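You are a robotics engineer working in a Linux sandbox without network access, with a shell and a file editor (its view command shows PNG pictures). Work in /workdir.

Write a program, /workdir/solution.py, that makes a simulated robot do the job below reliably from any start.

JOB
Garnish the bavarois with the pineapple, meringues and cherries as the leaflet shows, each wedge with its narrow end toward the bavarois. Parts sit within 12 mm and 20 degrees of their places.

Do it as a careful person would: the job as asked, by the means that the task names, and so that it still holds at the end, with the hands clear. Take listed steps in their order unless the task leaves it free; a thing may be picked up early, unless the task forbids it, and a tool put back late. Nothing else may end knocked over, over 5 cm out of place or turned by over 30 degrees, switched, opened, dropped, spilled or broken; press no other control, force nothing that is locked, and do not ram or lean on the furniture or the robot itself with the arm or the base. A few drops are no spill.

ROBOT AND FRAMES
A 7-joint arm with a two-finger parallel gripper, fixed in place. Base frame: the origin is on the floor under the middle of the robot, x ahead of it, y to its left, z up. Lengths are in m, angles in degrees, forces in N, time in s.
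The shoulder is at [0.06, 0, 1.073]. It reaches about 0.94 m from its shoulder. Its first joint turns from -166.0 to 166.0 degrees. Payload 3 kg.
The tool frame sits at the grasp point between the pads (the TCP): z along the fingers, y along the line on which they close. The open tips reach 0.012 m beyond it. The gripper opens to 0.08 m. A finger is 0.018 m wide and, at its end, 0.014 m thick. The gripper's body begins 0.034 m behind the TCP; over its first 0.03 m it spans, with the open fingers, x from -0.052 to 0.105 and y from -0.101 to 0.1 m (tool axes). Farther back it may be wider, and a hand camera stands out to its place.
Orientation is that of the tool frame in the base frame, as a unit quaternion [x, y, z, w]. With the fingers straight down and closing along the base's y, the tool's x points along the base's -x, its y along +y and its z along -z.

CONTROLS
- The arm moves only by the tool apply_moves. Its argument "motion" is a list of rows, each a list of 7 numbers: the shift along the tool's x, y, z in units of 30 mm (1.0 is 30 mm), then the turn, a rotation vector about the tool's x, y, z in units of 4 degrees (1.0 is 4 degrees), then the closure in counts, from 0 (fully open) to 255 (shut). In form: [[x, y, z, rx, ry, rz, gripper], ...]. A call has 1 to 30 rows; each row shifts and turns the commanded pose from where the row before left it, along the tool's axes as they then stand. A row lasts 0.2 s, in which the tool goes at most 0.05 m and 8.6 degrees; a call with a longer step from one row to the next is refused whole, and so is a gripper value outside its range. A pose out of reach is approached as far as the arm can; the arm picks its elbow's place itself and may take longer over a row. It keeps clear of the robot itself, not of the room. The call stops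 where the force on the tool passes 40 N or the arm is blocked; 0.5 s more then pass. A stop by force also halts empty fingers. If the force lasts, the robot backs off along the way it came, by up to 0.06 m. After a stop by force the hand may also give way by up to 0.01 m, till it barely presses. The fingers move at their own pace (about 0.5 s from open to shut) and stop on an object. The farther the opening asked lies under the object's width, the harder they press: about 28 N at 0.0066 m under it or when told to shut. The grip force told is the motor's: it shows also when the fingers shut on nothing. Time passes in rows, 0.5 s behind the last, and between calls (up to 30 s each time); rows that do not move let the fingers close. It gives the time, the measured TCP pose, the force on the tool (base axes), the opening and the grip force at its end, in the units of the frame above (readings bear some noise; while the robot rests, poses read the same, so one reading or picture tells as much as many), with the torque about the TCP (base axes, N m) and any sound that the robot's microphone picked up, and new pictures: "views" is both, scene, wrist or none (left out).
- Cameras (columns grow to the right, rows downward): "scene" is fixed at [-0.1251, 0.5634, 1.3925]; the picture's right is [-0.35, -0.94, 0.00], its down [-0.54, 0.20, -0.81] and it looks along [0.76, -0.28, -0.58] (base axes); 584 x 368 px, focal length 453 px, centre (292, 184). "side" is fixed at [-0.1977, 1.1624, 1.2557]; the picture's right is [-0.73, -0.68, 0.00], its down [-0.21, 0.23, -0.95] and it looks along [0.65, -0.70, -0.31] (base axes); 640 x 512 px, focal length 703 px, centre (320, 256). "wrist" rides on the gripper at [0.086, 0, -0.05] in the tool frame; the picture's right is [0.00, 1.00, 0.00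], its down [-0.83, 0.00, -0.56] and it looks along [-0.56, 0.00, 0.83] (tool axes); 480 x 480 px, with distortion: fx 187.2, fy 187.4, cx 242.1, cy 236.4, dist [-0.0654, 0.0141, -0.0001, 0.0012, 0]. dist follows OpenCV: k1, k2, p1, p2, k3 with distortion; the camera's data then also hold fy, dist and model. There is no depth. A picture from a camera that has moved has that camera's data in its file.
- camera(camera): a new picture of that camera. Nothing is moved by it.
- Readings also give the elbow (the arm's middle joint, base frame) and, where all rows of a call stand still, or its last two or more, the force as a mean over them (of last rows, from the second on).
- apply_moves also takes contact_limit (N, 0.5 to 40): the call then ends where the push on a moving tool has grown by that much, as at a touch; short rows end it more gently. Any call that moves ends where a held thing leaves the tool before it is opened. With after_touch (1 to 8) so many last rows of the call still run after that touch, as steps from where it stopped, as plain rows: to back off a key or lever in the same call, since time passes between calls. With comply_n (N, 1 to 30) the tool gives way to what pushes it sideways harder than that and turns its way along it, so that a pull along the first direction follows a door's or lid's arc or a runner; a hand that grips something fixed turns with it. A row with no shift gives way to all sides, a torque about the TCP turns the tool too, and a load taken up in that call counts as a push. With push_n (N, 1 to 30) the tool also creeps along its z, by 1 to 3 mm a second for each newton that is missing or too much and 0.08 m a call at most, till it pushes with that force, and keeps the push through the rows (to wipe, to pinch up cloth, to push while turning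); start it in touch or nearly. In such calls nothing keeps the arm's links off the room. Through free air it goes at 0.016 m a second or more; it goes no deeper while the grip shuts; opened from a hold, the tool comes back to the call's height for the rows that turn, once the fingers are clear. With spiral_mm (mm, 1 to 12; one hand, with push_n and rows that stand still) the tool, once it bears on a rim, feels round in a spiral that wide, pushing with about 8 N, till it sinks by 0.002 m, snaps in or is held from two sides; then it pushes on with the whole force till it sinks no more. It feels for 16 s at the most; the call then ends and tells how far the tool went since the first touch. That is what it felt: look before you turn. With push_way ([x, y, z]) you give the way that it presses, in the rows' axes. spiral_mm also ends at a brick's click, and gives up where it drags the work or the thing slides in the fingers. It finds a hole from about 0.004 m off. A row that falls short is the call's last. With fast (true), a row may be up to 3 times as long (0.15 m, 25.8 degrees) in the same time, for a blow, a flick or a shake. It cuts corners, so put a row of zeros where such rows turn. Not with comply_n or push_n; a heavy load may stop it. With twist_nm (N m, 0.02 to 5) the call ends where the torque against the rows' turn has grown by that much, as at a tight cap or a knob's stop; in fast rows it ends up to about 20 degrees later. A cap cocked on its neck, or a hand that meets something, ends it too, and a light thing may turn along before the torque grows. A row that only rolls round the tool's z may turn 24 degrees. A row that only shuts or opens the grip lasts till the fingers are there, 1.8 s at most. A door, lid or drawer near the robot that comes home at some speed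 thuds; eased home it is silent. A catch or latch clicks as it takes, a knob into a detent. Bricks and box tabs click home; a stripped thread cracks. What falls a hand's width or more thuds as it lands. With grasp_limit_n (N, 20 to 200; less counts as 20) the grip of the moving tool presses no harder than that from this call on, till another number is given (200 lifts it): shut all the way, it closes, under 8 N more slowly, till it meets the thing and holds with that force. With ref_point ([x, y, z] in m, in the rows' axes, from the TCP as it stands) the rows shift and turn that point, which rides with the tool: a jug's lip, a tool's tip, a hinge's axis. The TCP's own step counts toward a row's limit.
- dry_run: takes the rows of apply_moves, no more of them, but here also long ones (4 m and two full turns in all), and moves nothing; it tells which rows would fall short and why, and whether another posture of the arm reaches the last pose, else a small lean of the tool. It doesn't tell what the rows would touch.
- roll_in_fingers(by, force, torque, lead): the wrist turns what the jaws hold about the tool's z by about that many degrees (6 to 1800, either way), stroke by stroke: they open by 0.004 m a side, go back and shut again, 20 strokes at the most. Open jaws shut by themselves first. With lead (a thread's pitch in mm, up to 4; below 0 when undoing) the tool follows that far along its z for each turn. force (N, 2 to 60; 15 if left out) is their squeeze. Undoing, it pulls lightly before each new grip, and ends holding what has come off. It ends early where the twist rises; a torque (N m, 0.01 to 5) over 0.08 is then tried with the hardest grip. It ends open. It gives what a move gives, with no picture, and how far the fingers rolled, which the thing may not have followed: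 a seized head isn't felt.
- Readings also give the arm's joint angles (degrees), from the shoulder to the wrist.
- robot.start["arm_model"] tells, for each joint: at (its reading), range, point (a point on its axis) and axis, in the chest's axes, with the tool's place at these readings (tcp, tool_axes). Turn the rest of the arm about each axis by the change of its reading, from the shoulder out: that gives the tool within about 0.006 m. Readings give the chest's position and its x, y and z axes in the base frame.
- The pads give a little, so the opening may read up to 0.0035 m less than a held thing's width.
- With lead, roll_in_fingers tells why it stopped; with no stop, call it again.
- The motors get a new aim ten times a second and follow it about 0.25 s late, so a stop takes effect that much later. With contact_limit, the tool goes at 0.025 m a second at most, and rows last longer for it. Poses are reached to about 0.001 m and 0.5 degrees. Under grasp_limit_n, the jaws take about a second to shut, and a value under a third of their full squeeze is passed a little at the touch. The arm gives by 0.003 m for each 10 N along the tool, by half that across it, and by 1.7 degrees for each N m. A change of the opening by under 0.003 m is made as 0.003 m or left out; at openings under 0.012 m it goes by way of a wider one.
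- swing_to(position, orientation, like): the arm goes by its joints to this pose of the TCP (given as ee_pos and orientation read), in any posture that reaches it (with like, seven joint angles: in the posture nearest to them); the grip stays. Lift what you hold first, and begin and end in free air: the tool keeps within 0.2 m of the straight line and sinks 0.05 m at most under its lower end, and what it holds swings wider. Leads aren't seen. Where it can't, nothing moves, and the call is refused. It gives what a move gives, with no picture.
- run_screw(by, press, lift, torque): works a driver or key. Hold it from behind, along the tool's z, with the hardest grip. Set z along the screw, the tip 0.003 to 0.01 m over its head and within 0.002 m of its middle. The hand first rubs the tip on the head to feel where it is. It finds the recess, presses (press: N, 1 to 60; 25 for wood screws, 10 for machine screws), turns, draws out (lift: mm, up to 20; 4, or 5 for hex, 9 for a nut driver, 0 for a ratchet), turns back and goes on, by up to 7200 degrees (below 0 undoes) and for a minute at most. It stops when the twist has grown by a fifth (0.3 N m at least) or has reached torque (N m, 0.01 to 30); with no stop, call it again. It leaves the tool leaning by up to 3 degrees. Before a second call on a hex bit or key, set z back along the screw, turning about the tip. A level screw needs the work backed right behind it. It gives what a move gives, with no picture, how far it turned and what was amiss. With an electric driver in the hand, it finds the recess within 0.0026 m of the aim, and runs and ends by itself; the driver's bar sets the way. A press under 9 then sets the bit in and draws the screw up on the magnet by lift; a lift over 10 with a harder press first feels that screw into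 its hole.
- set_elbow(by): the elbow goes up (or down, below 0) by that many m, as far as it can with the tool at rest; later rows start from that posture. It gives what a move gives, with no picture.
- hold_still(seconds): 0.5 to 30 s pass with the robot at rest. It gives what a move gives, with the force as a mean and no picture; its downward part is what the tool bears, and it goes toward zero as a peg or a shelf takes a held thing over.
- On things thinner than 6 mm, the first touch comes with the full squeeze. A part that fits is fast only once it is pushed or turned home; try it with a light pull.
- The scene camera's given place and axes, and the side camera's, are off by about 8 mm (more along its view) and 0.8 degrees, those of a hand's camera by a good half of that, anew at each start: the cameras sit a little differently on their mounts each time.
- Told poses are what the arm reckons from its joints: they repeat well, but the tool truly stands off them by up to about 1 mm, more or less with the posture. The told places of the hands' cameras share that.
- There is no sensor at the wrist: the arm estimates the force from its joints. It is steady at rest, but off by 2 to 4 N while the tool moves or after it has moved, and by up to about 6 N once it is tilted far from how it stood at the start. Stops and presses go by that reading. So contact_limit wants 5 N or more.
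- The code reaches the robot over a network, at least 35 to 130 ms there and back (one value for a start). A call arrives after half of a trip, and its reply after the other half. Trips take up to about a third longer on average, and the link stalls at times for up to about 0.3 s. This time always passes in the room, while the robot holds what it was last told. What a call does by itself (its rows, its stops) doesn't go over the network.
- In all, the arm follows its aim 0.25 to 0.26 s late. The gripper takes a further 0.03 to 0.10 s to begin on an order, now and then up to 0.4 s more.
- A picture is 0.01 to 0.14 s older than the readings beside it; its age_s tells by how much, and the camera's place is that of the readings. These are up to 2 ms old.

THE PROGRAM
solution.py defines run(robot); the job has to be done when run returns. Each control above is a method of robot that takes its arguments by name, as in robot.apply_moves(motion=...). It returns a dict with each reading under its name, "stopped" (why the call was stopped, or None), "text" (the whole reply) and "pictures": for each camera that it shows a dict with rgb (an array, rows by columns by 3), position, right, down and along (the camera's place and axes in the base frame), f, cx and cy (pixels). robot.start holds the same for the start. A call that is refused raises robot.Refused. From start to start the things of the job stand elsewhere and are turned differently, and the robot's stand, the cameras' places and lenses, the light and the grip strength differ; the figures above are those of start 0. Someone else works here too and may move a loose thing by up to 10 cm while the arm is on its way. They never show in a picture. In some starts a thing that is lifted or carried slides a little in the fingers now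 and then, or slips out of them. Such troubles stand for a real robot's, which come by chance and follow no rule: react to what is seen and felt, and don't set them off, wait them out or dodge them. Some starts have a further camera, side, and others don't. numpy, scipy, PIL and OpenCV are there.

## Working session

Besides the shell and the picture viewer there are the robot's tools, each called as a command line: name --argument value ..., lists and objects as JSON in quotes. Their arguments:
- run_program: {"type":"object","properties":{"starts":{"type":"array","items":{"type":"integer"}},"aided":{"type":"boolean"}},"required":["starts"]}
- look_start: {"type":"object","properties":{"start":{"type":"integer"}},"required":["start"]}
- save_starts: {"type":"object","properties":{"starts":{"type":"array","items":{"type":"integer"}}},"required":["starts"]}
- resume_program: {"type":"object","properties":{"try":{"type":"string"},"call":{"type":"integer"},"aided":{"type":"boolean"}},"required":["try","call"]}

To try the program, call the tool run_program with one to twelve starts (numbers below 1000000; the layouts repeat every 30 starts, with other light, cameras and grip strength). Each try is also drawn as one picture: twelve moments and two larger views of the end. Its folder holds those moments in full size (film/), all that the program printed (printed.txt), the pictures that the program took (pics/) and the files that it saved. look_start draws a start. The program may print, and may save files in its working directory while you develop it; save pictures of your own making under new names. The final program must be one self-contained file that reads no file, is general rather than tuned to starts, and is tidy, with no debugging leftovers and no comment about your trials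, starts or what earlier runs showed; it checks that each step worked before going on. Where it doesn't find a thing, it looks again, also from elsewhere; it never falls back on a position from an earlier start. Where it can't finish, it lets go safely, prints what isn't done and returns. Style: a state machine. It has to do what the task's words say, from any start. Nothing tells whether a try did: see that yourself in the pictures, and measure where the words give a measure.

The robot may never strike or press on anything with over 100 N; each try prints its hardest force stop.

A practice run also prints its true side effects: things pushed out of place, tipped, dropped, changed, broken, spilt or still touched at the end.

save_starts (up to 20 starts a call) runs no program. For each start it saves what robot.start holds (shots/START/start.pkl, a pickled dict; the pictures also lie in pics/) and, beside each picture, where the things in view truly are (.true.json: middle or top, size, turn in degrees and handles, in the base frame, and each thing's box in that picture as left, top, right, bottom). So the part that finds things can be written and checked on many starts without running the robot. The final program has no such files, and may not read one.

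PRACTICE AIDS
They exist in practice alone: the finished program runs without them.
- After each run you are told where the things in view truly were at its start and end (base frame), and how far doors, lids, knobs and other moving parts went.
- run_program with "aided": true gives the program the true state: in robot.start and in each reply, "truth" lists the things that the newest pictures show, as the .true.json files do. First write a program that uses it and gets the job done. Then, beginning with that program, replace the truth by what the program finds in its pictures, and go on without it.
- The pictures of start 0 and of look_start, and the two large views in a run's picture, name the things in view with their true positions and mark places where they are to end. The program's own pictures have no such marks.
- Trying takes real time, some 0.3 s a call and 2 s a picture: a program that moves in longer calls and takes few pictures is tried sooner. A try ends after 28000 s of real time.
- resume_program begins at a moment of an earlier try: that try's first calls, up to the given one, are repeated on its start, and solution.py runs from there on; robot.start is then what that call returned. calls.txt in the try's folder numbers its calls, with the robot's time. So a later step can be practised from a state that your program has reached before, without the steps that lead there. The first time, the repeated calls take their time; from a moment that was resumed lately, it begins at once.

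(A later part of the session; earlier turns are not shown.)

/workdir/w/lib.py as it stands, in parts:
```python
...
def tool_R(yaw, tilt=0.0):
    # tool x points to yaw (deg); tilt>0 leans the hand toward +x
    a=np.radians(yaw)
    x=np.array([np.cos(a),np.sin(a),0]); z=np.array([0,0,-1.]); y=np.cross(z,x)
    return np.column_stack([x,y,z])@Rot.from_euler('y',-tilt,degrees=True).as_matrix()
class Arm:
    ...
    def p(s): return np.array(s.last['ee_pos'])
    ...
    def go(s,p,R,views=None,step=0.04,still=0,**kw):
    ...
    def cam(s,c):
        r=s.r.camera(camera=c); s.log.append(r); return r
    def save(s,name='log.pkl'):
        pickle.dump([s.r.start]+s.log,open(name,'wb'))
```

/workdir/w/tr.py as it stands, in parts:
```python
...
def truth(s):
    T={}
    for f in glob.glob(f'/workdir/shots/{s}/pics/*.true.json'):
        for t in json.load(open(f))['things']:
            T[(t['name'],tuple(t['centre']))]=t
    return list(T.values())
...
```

View /workdir/w/a.png

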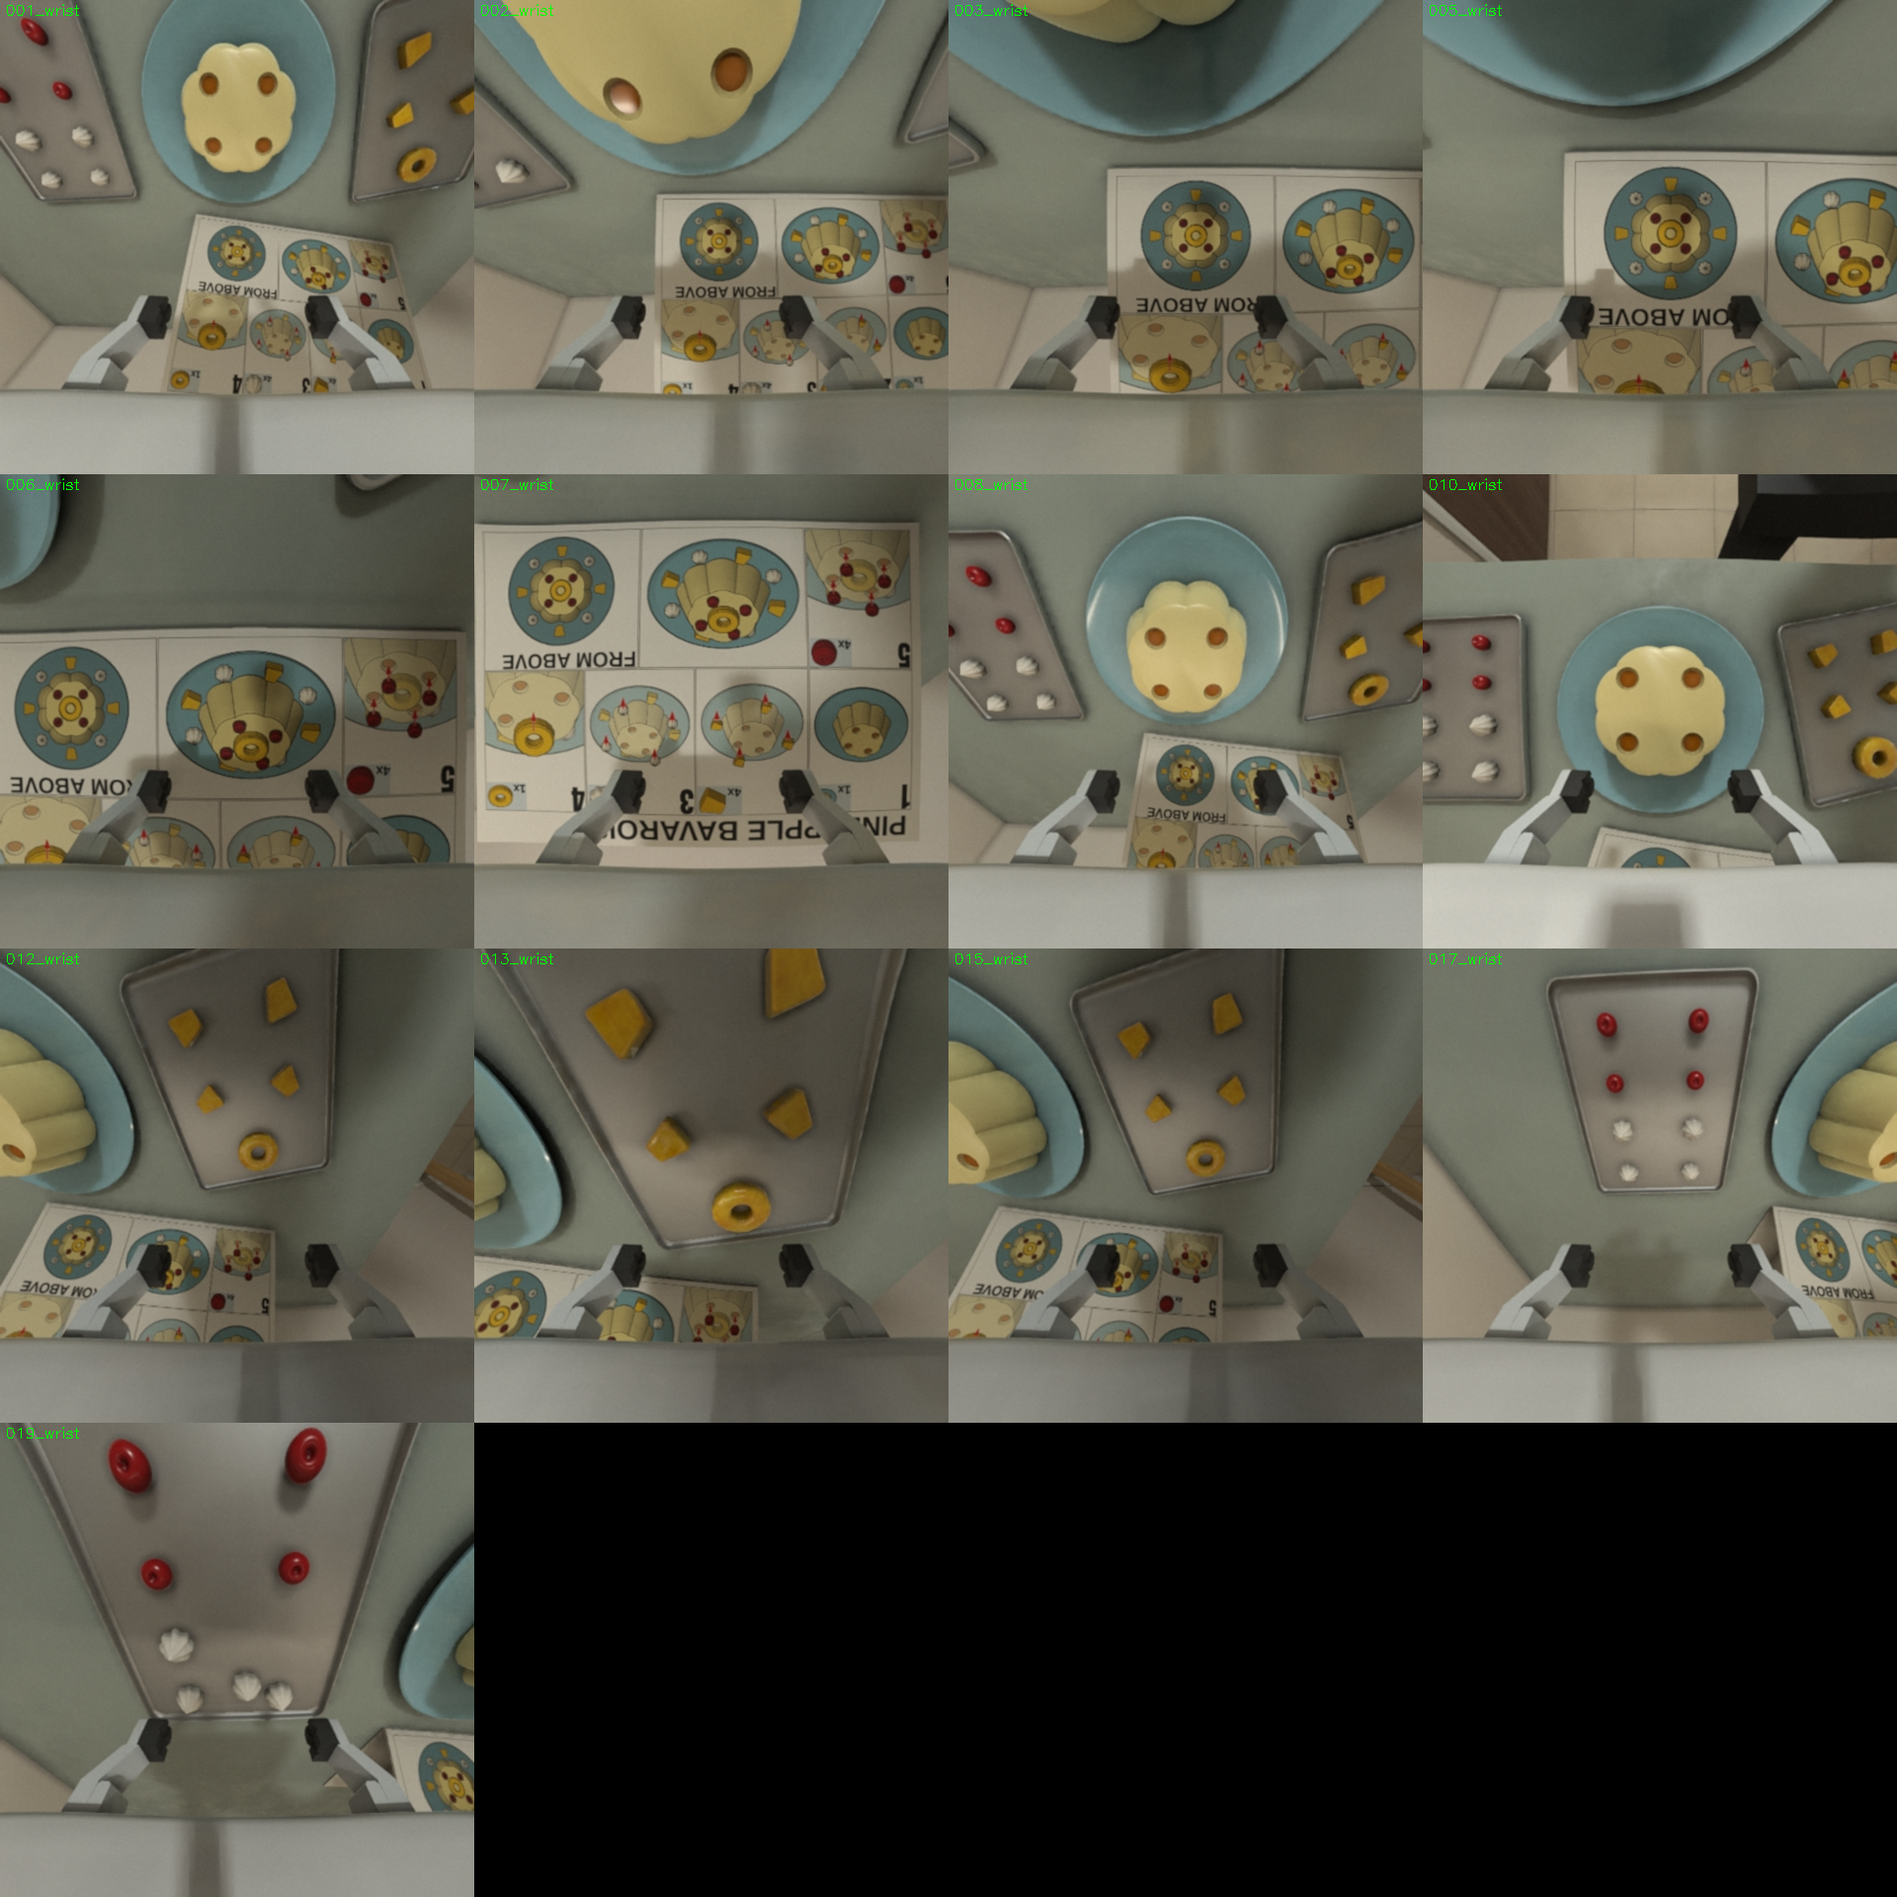

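View /workdir/w/b.png

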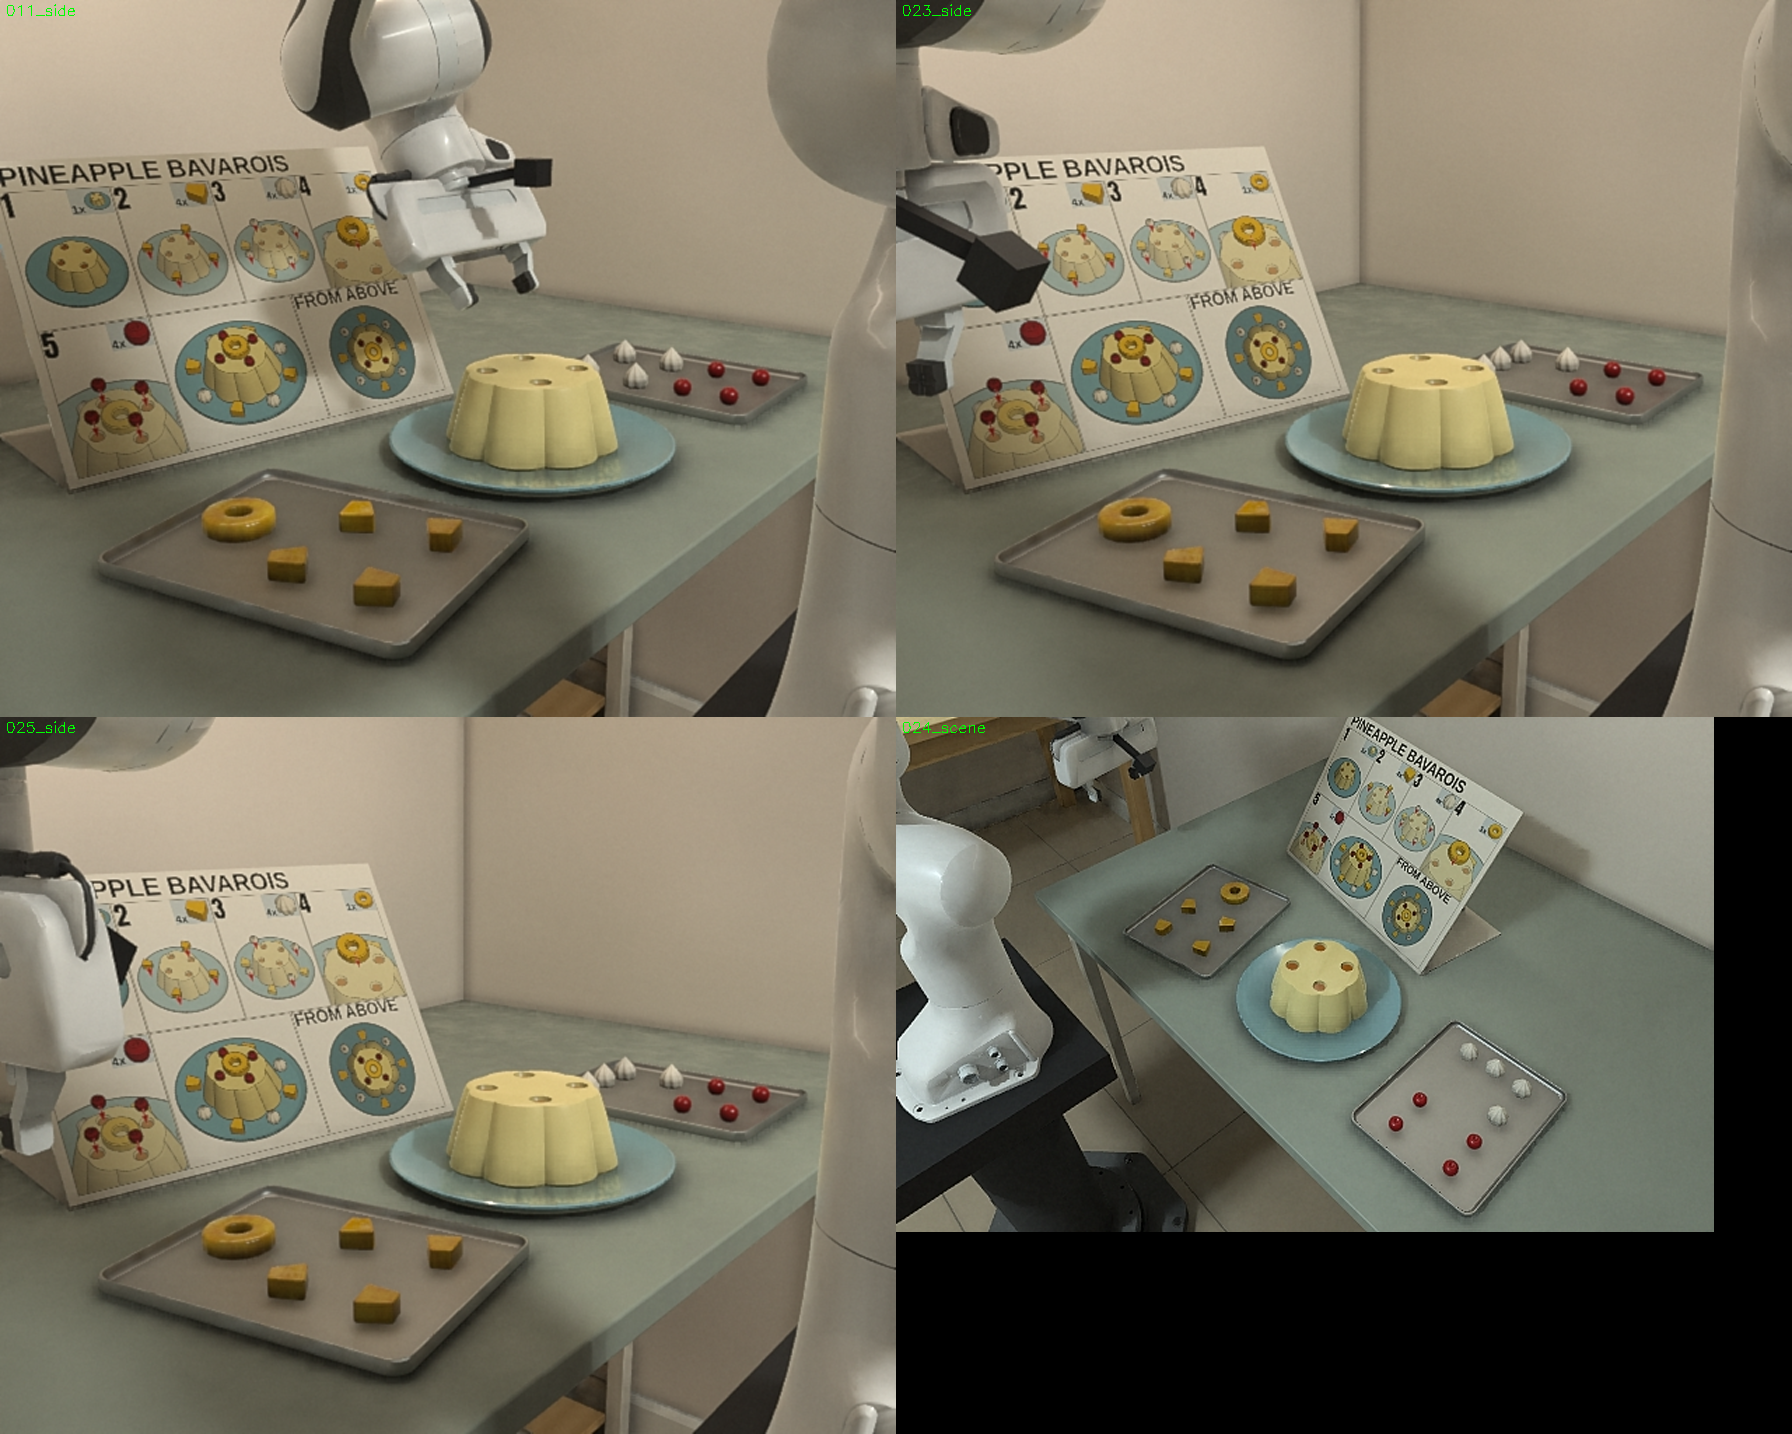

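```bash
cd /workdir; cat > w/geo.py <<'E'
import numpy as np,cv2,pickle
def project(c,P):
    P=np.asarray(P,float)-c['position']
    x=P@c['right'];y=P@c['down'];z=P@c['along']
    x=x/z;y=y/z
    if c.get('dist') is not None:
        k1,k2,p1,p2,k3=c['dist']; r2=x*x+y*y; g=1+r2*(k1+r2*(k2+r2*k3))
        x,y=x*g+2*p1*x*y+p2*(r2+2*x*x),y*g+p1*(r2+2*y*y)+2*p2*x*y
    return np.stack([c['f']*x+c['cx'],c.get('fy',c['f'])*y+c['cy']],-1)
def rect(c,o,u,v,half,res,interp=cv2.INTER_CUBIC):
    g=np.arange(-half,half+res/2,res)
    U,V=np.meshgrid(g,g)
    P=o+U[...,None]*u+V[...,None]*v
    m=project(c,P).astype(np.float32)
    return cv2.remap(c['rgb'],m[...,0],m[...,1],interp)
E
cat > w/leaf.py <<'E'
import sys; sys.path.insert(0,'w')
from geo import *
L=pickle.load(open('runs/004_start25/log.pkl','rb'))
a=np.radians(-100); u=np.array([np.cos(a),np.sin(a),0]); b=np.array([-np.sin(a),np.cos(a),0])
lean=np.radians(28); up=b*np.sin(lean)+np.array([0,0,np.cos(lean)])
o=np.array([0.672,-0.282,0.80])
ims=[]
for k in (4,5,6):
    c=L[k]['pictures']['wrist']
    im=rect(c,o,u,-up,0.07,0.0002); ims.append(im)
    lab=cv2.cvtColor(im,cv2.COLOR_RGB2LAB).astype(float); hsv=cv2.cvtColor(im,cv2.COLOR_RGB2HSV)
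    f=im.astype(float)+1
    teal=((f[...,2]/f[...,0])>1.0).astype(np.uint8)
    cs,_=cv2.findContours(teal,cv2.RETR_EXTERNAL,cv2.CHAIN_APPROX_NONE); cn=max(cs,key=cv2.contourArea)
    e=cv2.fitEllipse(cv2.convexHull(cn)); print('ellipse',e)
    pickle.dump((im,e),open(f'w/leaf{k}.pkl','wb'))
cv2.imwrite('w/a.png',np.hstack(ims[:2])[:,:,::-1])
E
python3 w/leaf.py
```

```text
ellipse ((288.42724609375, 339.8878173828125), (492.8918151855469, 496.5473937988281), 78.29826354980469)
ellipse ((266.1823425292969, 337.7456359863281), (487.7201232910156, 506.33856201171875), 134.58937072753906)
ellipse ((272.1888122558594, 324.63641357421875), (493.574462890625, 515.5162963867188), 153.31871032714844)
```

View /workdir/w/a.png

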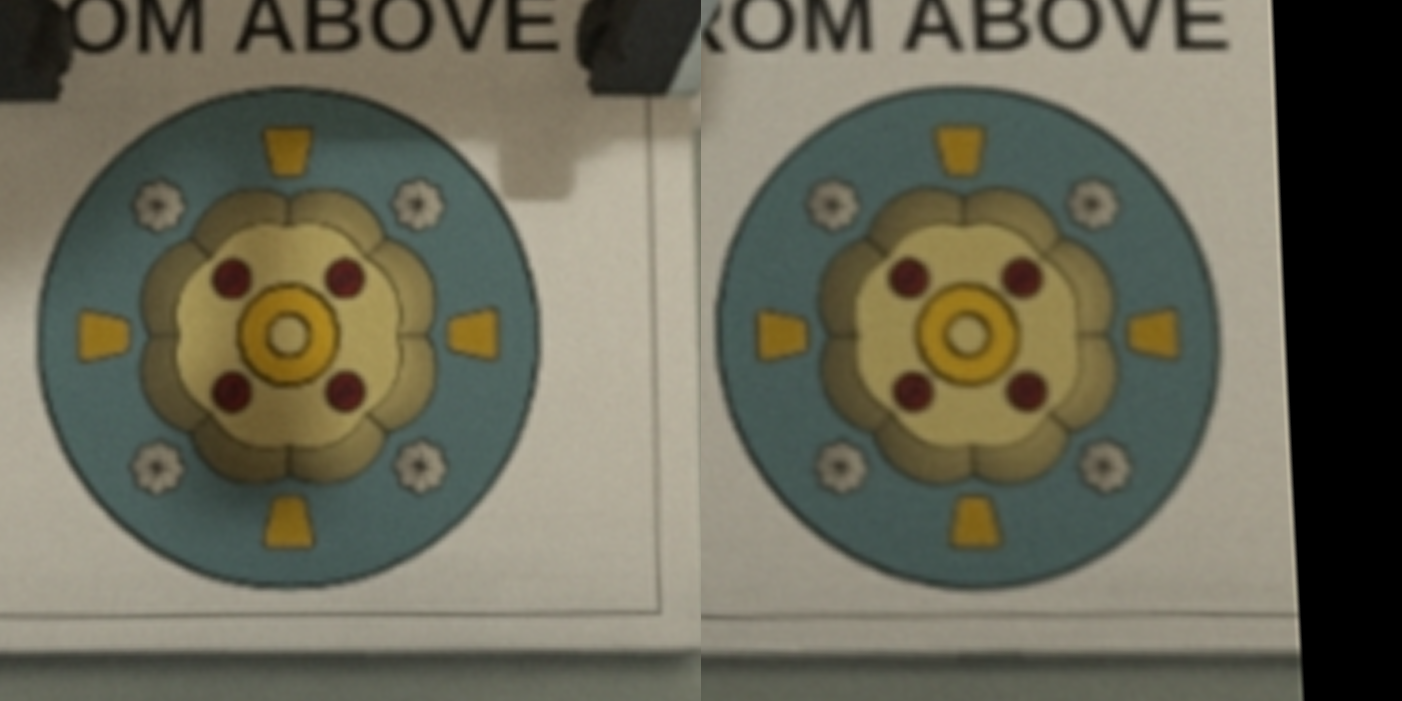

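```bash
cd /workdir; cat w/lib.py > solution.py; cat >> solution.py <<'E'
def run(robot):
    a=Arm(robot)
    C=np.array([0.468,-0.265,0])
    def at(r,ang,z): return C+[r*np.cos(np.radians(ang)),r*np.sin(np.radians(ang)),z]
    def touch(name,p,R):
        r=a.go(p,R,step=0.001,contact_limit=5)
        print('   TOUCH',name,'r %.4f z %.4f'%(np.linalg.norm((a.p-C)[:2]),a.p[2]),r['stopped'],r['ft_force'],[t['centre'] for t in r['truth'] if t['name']=='bavarois'])
    R=tool_R(180)
    a.grip=255
    a.go(at(0.125,180,0.86),R)
    for r in (0.125,0.112,0.098):
        a.go(at(r,180,0.785),R,still=2); touch('plate',at(r,180,0.756),R)
        a.go(at(r,180,0.785),R,still=2)
    a.grip=0
    for z in (0.775,0.765+0.02):
        a.go(at(0.11,180,z),R,still=3); touch('side',at(0.081,180,z),R)
        a.go(at(0.11,180,z),R,still=3)
    a.go(at(0.11,180,0.87),R)
    # camera over the top
    a.go(at(0.10,0,0.87),R)
    a.go(at(0.10,0,0.80),R,'wrist',still=2); touch('camera',at(0.10,0,0.771),R)
    a.cam('side')
    a.go(at(0.10,0,0.87),R)
    a.grip=255
    a.go(at(0.0,0,0.85),R,'wrist',still=3); touch('top',at(0,0,0.822),R)
    a.go(at(0.0,0,0.87),R,'wrist')
    a.go([0.41,0,0.87],R)
    a.go([0.42,0,0.775],R,still=2); touch('tray',[0.42,0,0.747],R)
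    a.go([0.42,0,0.90],R)
    a.save()
E
```

```text
(no output)
```

run_program --starts '[25]' --aided true

```text
start 25: the program ran to its end; ended at 70 s after 29 calls; force stops 0; side effects: none; picture: runs/005_start25/film.png
truly, at the start (base frame, m): pineapple ring middle [0.531, 0.026, 0.751], turned -78.0 degrees; pineapple wedge middle [0.395, -0.05, 0.752], turned -58.0 degrees; meringue middle [0.554, -0.589, 0.757], turned -88.0 degrees; cocktail cherry middle [0.435, -0.592, 0.753], turned -88.0 degrees; pineapple wedge middle [0.375, 0.038, 0.752], turned 22.0 degrees; meringue middle [0.552, -0.499, 0.757], turned -88.0 degrees; cocktail cherry middle [0.433, -0.502, 0.753], turned -88.0 degrees; pineapple wedge middle [0.465, -0.035, 0.752], turned 127.0 degrees; meringue middle [0.492, -0.591, 0.757], turned -88.0 degrees; cocktail cherry middle [0.382, -0.594, 0.753], turned -88.0 degrees; pineapple wedge middle [0.446, 0.053, 0.752], turned -138.0 degrees; meringue middle [0.49, -0.501, 0.757], turned -88.0 degrees; cocktail cherry middle [0.38, -0.504, 0.753], turned -88.0 degrees; bavarois middle [0.468, -0.265, 0.779], turned -90.0 degrees; baking tray middle [0.458, 0.01, 0.746], turned -78.0 degrees; leaflet middle [0.758, -0.155, 0.873], turned -100.0 degrees
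truly, at the end (base frame, m): pineapple ring middle [0.531, 0.026, 0.751], turned -78.0 degrees; pineapple wedge middle [0.395, -0.05, 0.752], turned -58.0 degrees; meringue middle [0.554, -0.589, 0.757], turned -88.0 degrees; cocktail cherry middle [0.435, -0.592, 0.753], turned -88.0 degrees; pineapple wedge middle [0.375, 0.038, 0.752], turned 22.0 degrees; meringue middle [0.552, -0.499, 0.757], turned -88.0 degrees; cocktail cherry middle [0.433, -0.502, 0.753], turned -88.0 degrees; pineapple wedge middle [0.465, -0.035, 0.752], turned 127.0 degrees; meringue middle [0.492, -0.591, 0.757], turned -88.0 degrees; cocktail cherry middle [0.382, -0.594, 0.753], turned -88.0 degrees; pineapple wedge middle [0.446, 0.053, 0.752], turned -138.0 degrees; meringue middle [0.49, -0.501, 0.757], turned -88.0 degrees; cocktail cherry middle [0.38, -0.504, 0.753], turned -88.0 degrees; baking tray middle [0.458, 0.01, 0.746], turned -78.0 degrees; bavarois middle [0.468, -0.265, 0.779], turned -90.0 degrees; leaflet middle [0.758, -0.155, 0.873], turned -100.0 degrees
6.5, -0.9, 25.1, -41.1] F [-1.5, 0.1, 0.2] open 0.08 0.0 stop None t 41.0
go [ 0.568 -0.265  0.87 ] err [1.1 0.3 0.9] 0.32 q [-19.1, 21.4, -8.4, 122.3, 5.7, 36.5, -31.5] F [-0.7, 0.0, 1.0] open 0.08 0.0 stop None t 43.0
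go [ 0.568 -0.265  0.8  ] err [ 0.2 -0.6 -0.1] 0.11 q [-20.0, 30.3, -7.1, 121.4, 7.3, 28.6, -32.5] F [-1.6, -0.1, 2.1] open 0.08 0.0 stop None t 44.3
go [ 0.568 -0.265  0.771] err [-0.6 -0.6  0.1] 0.11 q [-20.7, 34.2, -6.3, 120.5, 7.9, 25.7, -33.1] F [-1.0, -1.0, 2.3] open 0.08 0.3 stop None t 50.7
   TOUCH camera r 0.0994 z 0.7711 None [-1.0, -1.0, 2.3] [[0.468, -0.265, 0.779]]
go [ 0.568 -0.265  0.87 ] err [-0.2  0.3 -0.4] 0.23 q [-18.9, 21.4, -8.6, 122.6, 5.1, 36.2, -31.0] F [-0.4, -1.1, 2.0] open 0.08 0.0 stop None t 52.0
go [ 0.468 -0.265  0.85 ] err [ 0.1 -0.3  0.6] 0.26 q [-22.1, 13.2, -10.3, 139.9, 5.0, 27.4, -36.6] F [-0.7, 0.0, 1.4] open 0.0 28.0 stop None t 53.8
go [ 0.468 -0.265  0.822] err [0.2 0.1 8.5] 0.36 q [-23.0, 16.2, -9.1, 139.7, 7.2, 24.6, -38.4] F [-1.1, 1.4, 2.9] open 0.0 27.7 stop stopped in row 23: the force on the tool changed by as much as was asked; the commanded pose now lies on the row's line, as far along as the tool got t 59.0
   TOUCH top r 0.0002 z 0.8305 stopped in row 23: the force on the tool changed by as much as was asked; the commanded pose now lies on the row's line, as far along as the tool got [-1.1, 1.4, 2.9] [[0.468, -0.265, 0.779]]
go [ 0.468 -0.265  0.87 ] err [ 0.2 -0.1 -0.2] 0.41 q [-21.5, 10.2, -11.0, 140.4, 3.7, 29.2, -35.5] F [-0.8, -0.2, 0.8] open 0.0 27.8 stop None t 59.9
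go [0.41 0.   0.87] err [0.  0.1 0.9] 0.32 q [-3.7, -8.7, 4.1, 165.3, 2.2, 23.3, -1.4] F [-0.3, -1.6, 1.0] open 0.0 28.0 stop None t 61.9
go [0.42  0.    0.775] err [-0.3 -0.4  0.5] 0.36 q [-2.5, 14.4, 1.5, 160.9, -3.5, 4.7, 2.1] F [-0.4, 0.2, 1.9] open 0.0 27.5 stop None t 63.5
go [0.42  0.    0.747] err [-0.4 -0.2  9.2] 0.36 q [-1.5, 18.9, 0.5, 159.7, -3.8, 1.4, 2.4] F [-0.7, 0.3, 2.0] open 0.0 28.2 stop stopped in row 22: the force on the tool changed by as much as was asked; the commanded pose now lies on the row's line, as far along as the tool got t 68.5
   TOUCH tray r 0.2692 z 0.7562 stopped in row 22: the force on the tool changed by as much as was asked; the commanded pose now lies on the row's line, as far along as the tool got [-0.7, 0.3, 2.0] [[0.468, -0.265, 0.779]]
go [0.42 0.   0.9 ] err [-0.3  0.7 -0.1] 0.28 q [-3.8, -13.0, 4.3, 163.3, 2.1, 29.7, -1.3] F [-2.2, -1.4, 1.2] open 0.0 28.1 stop None t 69.9
```

```bash
cd /workdir; d=$(ls -d runs/* | tail -1); grep -B1 TOUCH $d/printed.txt | cut -c1-330
```

```text
go [ 0.343 -0.265  0.756] err [ 0.4 -0.7 11.1] 0.16 q [-34.3, 18.5, -5.4, 155.3, 15.0, 6.4, -54.3] F [-0.3, -0.6, 2.3] open 0.0 27.4 stop stopped in row 20: the force on the tool changed by as much as was asked; the commanded pose now lies on the row's line, as far along as the tool got t 7.6
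   TOUCH plate r 0.1246 z 0.7671 stopped in row 20: the force on the tool changed by as much as was asked; the commanded pose now lies on the row's line, as far along as the tool got [-0.3, -0.6, 2.3] [[0.468, -0.265, 0.779]]
--
go [ 0.356 -0.265  0.756] err [-0.  -0.4 12. ] 0.16 q [-32.9, 19.0, -5.6, 153.8, 14.7, 7.4, -52.7] F [-0.6, 0.4, 0.8] open 0.0 28.0 stop stopped in row 19: the force on the tool changed by as much as was asked; the commanded pose now lies on the row's line, as far along as the tool got t 14.4
   TOUCH plate r 0.1120 z 0.7680 stopped in row 19: the force on the tool changed by as much as was asked; the commanded pose now lies on the row's line, as far along as the tool got [-0.6, 0.4, 0.8] [[0.468, -0.265, 0.779]]
--
go [ 0.37  -0.265  0.756] err [-0.3  0.  17. ] 0.36 q [-31.0, 18.8, -6.6, 152.3, 13.7, 9.2, -51.1] F [-1.0, -0.4, 2.4] open 0.0 28.1 stop stopped in row 14: the force on the tool changed by as much as was asked; the commanded pose now lies on the row's line, as far along as the tool got t 20.2
   TOUCH plate r 0.0983 z 0.7730 stopped in row 14: the force on the tool changed by as much as was asked; the commanded pose now lies on the row's line, as far along as the tool got [-1.0, -0.4, 2.4] [[0.468, -0.265, 0.779]]
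--
go [ 0.387 -0.265  0.775] err [0.1 0.3 0.7] 0.16 q [-28.7, 19.3, -7.5, 150.1, 12.8, 10.9, -48.3] F [-1.7, -0.5, 0.6] open 0.08 0.0 stop None t 29.2
   TOUCH side r 0.0809 z 0.7757 None [-1.7, -0.5, 0.6] [[0.468, -0.265, 0.779]]
--
go [ 0.387 -0.265  0.785] err [ 0.   0.  -0.2] 0.11 q [-28.2, 17.5, -8.3, 150.6, 11.6, 12.1, -47.5] F [-0.8, -0.2, 0.9] open 0.08 0.1 stop None t 38.4
   TOUCH side r 0.0810 z 0.7848 None [-0.8, -0.2, 0.9] [[0.468, -0.265, 0.779]]
--
go [ 0.568 -0.265  0.771] err [-0.6 -0.6  0.1] 0.11 q [-20.7, 34.2, -6.3, 120.5, 7.9, 25.7, -33.1] F [-1.0, -1.0, 2.3] open 0.08 0.3 stop None t 50.7
   TOUCH camera r 0.0994 z 0.7711 None [-1.0, -1.0, 2.3] [[0.468, -0.265, 0.779]]
--
go [ 0.468 -0.265  0.822] err [0.2 0.1 8.5] 0.36 q [-23.0, 16.2, -9.1, 139.7, 7.2, 24.6, -38.4] F [-1.1, 1.4, 2.9] open 0.0 27.7 stop stopped in row 23: the force on the tool changed by as much as was asked; the commanded pose now lies on the row's line, as far along as the tool got t 59.0
   TOUCH top r 0.0002 z 0.8305 stopped in row 23: the force on the tool changed by as much as was asked; the commanded pose now lies on the row's line, as far along as the tool got [-1.1, 1.4, 2.9] [[0.468, -0.265, 0.779]]
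--
go [0.42  0.    0.747] err [-0.4 -0.2  9.2] 0.36 q [-1.5, 18.9, 0.5, 159.7, -3.8, 1.4, 2.4] F [-0.7, 0.3, 2.0] open 0.0 28.2 stop stopped in row 22: the force on the tool changed by as much as was asked; the commanded pose now lies on the row's line, as far along as the tool got t 68.5
   TOUCH tray r 0.2692 z 0.7562 stopped in row 22: the force on the tool changed by as much as was asked; the commanded pose now lies on the row's line, as far along as the tool got [-0.7, 0.3, 2.0] [[0.468, -0.265, 0.779]]
```

```bash
cd /workdir; ls runs/005_start25/pics/*png; python3 - <<'E'
import cv2,glob,pickle,numpy as np
f=sorted(glob.glob('runs/005_start25/pics/*side.png'))[-1]
a=cv2.imread(f)[130:370,250:520]
d=pickle.load(open('shots/15/start.pkl','rb'))['pictures']['side']['rgb'][240:360,280:415,::-1]
cv2.imwrite('w/a.png',np.hstack([cv2.resize(a,None,fx=3,fy=3,interpolation=cv2.INTER_CUBIC),cv2.resize(d,None,fx=6,fy=6,interpolation=cv2.INTER_CUBIC)]))
E
```

```text
runs/005_start25/pics/000_scene.png
runs/005_start25/pics/000_side.png
runs/005_start25/pics/000_wrist.png
runs/005_start25/pics/024_wrist.png
runs/005_start25/pics/028_side.png
runs/005_start25/pics/030_wrist.png
runs/005_start25/pics/033_wrist.png
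```

View /workdir/w/a.png

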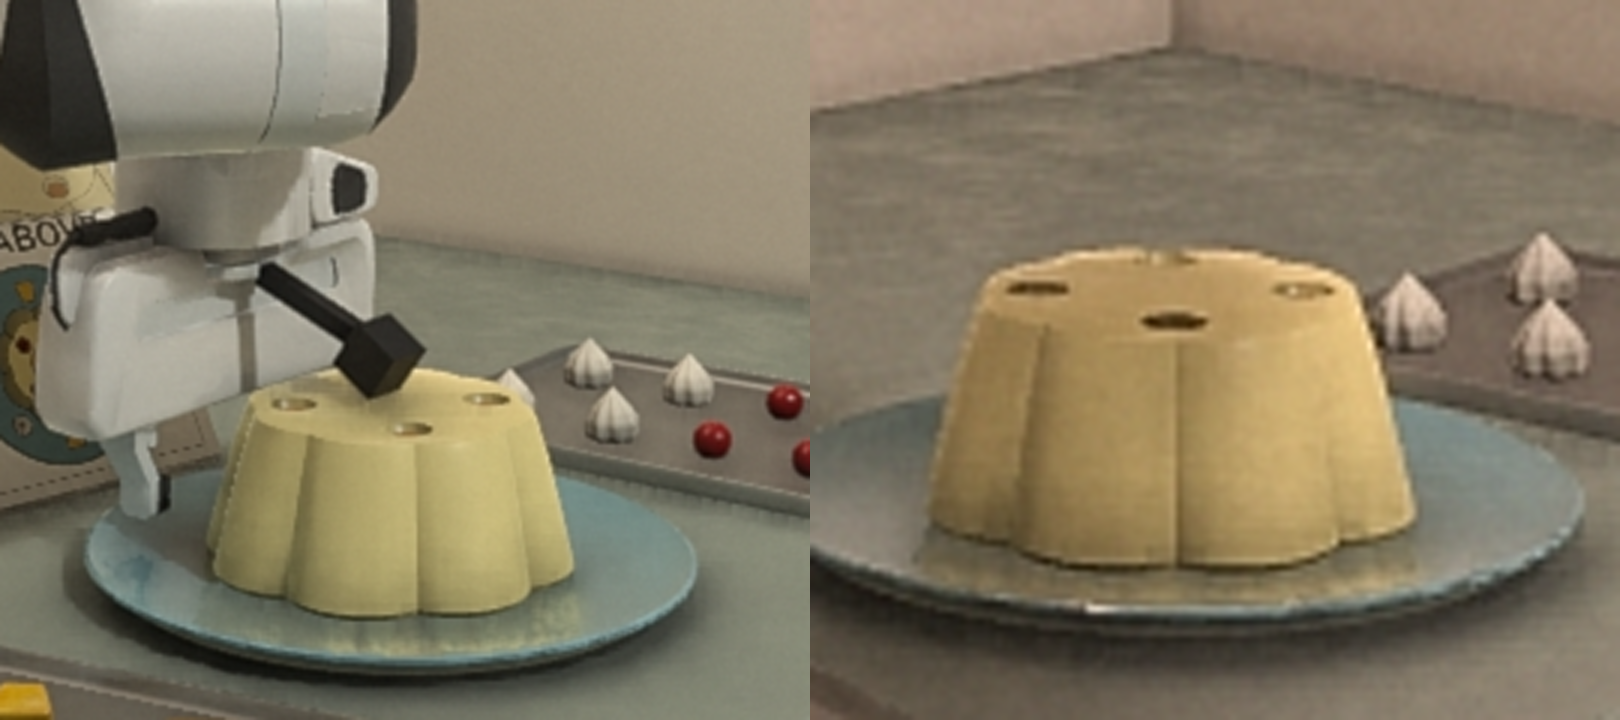

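```bash
cd /workdir; cat > w/col.py <<'E'
import sys; sys.path.insert(0,'w')
from geo import *; from tr import truth
import collections
S=collections.defaultdict(list)
import json
for s in range(30):
    d=pickle.load(open(f'shots/{s}/start.pkl','rb')); T=truth(s)
    for cn,c in d['pictures'].items():
        vis=json.load(open(f'shots/{s}/pics/000_{cn}.true.json'))['things']
        im=cv2.GaussianBlur(c['rgb'],(3,3),0).astype(float)
        def samp(P):
            uv=project(c,np.array(P)).round().astype(int)
            ok=(uv[:,0]>0)&(uv[:,0]<im.shape[1])&(uv[:,1]>0)&(uv[:,1]<im.shape[0])
            if ok.sum()<1: return None
            return np.median(im[uv[ok,1],uv[ok,0]],0)
        for t in vis:
            p=np.array(t['centre']); n=t['name']
            if n=='bavarois':
                a=np.linspace(0,6.28,40); ring=np.c_[np.cos(a),np.sin(a),0*a]
                for nm,r,z in(('plate',.112,.755),('top',.02,.818),('table',.16,.74)):
                    v=samp(ring*r+[p[0],p[1],z])
                    if v is not None: S[nm,cn].append(v)
            elif n in('pineapple wedge','cocktail cherry','meringue'):
                b=t['box']; v=im[min((b[1]+b[3])//2,im.shape[0]-1),min((b[0]+b[2])//2,im.shape[1]-1)]; S[n,cn].append(v)
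                if n=='meringue':
                    a=np.linspace(0,6.28,40); ring=np.c_[np.cos(a),np.sin(a),0*a]
                    v=samp(ring*.03+[p[0],p[1],.744])
                    if v is not None:S['tray',cn].append(v)
for k in sorted(S):
    v=np.array(S[k])+2; a=np.log(v[:,0]/v[:,1]); b=np.log(v[:,2]/v[:,1])
    q=lambda x:np.percentile(x,[2,10,50,90,98]).round(2)
    print(k,len(v),'R/G',q(a),'B/G',q(b),'G',q(v[:,1]).astype(int))
E
python3 w/col.py
```

```text
Traceback (most recent call last):
  File "/workdir/w/col.py", line 24, in <module>
    b=t['box']; v=im[min((b[1]+b[3])//2,im.shape[0]-1),min((b[0]+b[2])//2,im.shape[1]-1)]; S[n,cn].append(v)
      ~^^^^^^^
KeyError: 'box'
```

```bash
cd /workdir; sed -i "s/elif n in('pineapple wedge','cocktail cherry','meringue'):/elif n in('pineapple wedge','cocktail cherry','meringue') and 'box' in t:/" w/col.py; python3 w/col.py
```

```text
('cocktail cherry', 'scene') 116 R/G [0.83 0.96 1.13 1.38 1.53] B/G [-0.15 -0.13 -0.07  0.    0.02] G [24 28 39 55 68]
('cocktail cherry', 'side') 118 R/G [0.94 1.05 1.28 1.5  1.6 ] B/G [-0.35 -0.2  -0.1  -0.03  0.  ] G [15 19 25 34 43]
('cocktail cherry', 'wrist') 117 R/G [0.86 0.95 1.07 1.2  1.24] B/G [-0.17 -0.14 -0.09 -0.03  0.  ] G [28 34 42 49 56]
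('meringue', 'scene') 120 R/G [-0.02  0.02  0.07  0.13  0.15] B/G [-0.21 -0.2  -0.16 -0.09 -0.07] G [100 115 160 204 229]
('meringue', 'side') 116 R/G [0.02 0.04 0.07 0.1  0.16] B/G [-0.23 -0.19 -0.15 -0.12 -0.1 ] G [118 129 159 193 220]
('meringue', 'wrist') 108 R/G [-0.01  0.04  0.07  0.11  0.15] B/G [-0.22 -0.2  -0.15 -0.09 -0.07] G [ 77 110 168 194 211]
('pineapple wedge', 'scene') 119 R/G [0.1  0.2  0.27 0.34 0.37] B/G [-2.32 -1.87 -1.28 -0.6  -0.25] G [ 65 100 130 170 222]
('pineapple wedge', 'side') 120 R/G [0.2  0.23 0.28 0.36 0.44] B/G [-1.92 -1.63 -1.27 -0.94 -0.79] G [ 49  60 111 151 160]
('pineapple wedge', 'wrist') 54 R/G [0.14 0.22 0.28 0.34 0.37] B/G [-2.37 -2.12 -1.49 -0.81 -0.23] G [ 62  94 122 165 194]
('plate', 'scene') 22 R/G [-0.24 -0.2  -0.16 -0.07 -0.02] B/G [-0.27 -0.17 -0.1  -0.03 -0.01] G [116 121 138 154 162]
('plate', 'side') 22 R/G [-0.17 -0.17 -0.12 -0.07 -0.01] B/G [-0.24 -0.2  -0.15 -0.08 -0.05] G [121 127 141 159 163]
('plate', 'wrist') 22 R/G [-0.24 -0.18 -0.15 -0.11 -0.08] B/G [-0.18 -0.13 -0.08 -0.03 -0.01] G [130 133 145 168 173]
('table', 'scene') 22 R/G [-0.08 -0.05 -0.    0.03  0.06] B/G [-0.21 -0.2  -0.16 -0.1  -0.07] G [109 116 134 149 161]
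('table', 'side') 22 R/G [-0.05 -0.03 -0.    0.03  0.05] B/G [-0.25 -0.22 -0.17 -0.13 -0.11] G [113 119 129 148 156]
('table', 'wrist') 22 R/G [-0.08 -0.04  0.    0.02  0.05] B/G [-0.2  -0.19 -0.16 -0.11 -0.09] G [120 121 133 157 161]
('top', 'scene') 22 R/G [0.03 0.07 0.1  0.15 0.16] B/G [-0.51 -0.46 -0.42 -0.37 -0.17] G [135 158 187 214 230]
('top', 'side') 22 R/G [0.07 0.08 0.11 0.15 0.18] B/G [-0.5  -0.45 -0.42 -0.39 -0.34] G [150 161 187 212 223]
('top', 'wrist') 21 R/G [0.06 0.09 0.12 0.14 0.15] B/G [-0.5  -0.47 -0.43 -0.37 -0.36] G [148 166 192 217 231]
('tray', 'scene') 120 R/G [0.01 0.02 0.08 0.13 0.14] B/G [-0.2  -0.16 -0.13 -0.08 -0.07] G [ 91  96 120 160 173]
('tray', 'side') 116 R/G [0.02 0.04 0.08 0.14 0.18] B/G [-0.41 -0.3  -0.15 -0.12 -0.11] G [ 92  97 112 145 180]
('tray', 'wrist') 108 R/G [0.   0.05 0.09 0.13 0.14] B/G [-0.2  -0.18 -0.15 -0.09 -0.07] G [ 96 100 117 133 144]
```

```bash
cd /workdir; cat > w/leaf2.py <<'E'
import sys; sys.path.insert(0,'w')
from geo import *
L=pickle.load(open('runs/004_start25/log.pkl','rb'))
a=np.radians(-100); u=np.array([np.cos(a),np.sin(a),0]); b=np.array([-np.sin(a),np.cos(a),0])
lean=np.radians(28); up=b*np.sin(lean)+np.array([0,0,np.cos(lean)])
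o=np.array([0.758,-0.155,0.7415])-b*0.0965
ims=[]
for c in (L[6]['pictures']['wrist'],L[0]['pictures']['side']):
    U,V=np.meshgrid(np.arange(-0.24,0.24,0.0005),np.arange(0.32,-0.02,-0.0005))
    m=project(c,o+U[...,None]*u+V[...,None]*up).astype(np.float32)
    im=cv2.remap(c['rgb'],m[...,0],m[...,1],cv2.INTER_CUBIC)
    cv2.rectangle(im,(60,46),(900,640),(255,0,0),1)
    ims.append(im)
cv2.imwrite('w/a.png',np.hstack(ims)[:,:,::-1])
E
python3 w/leaf2.py
```

```text
(no output)
```

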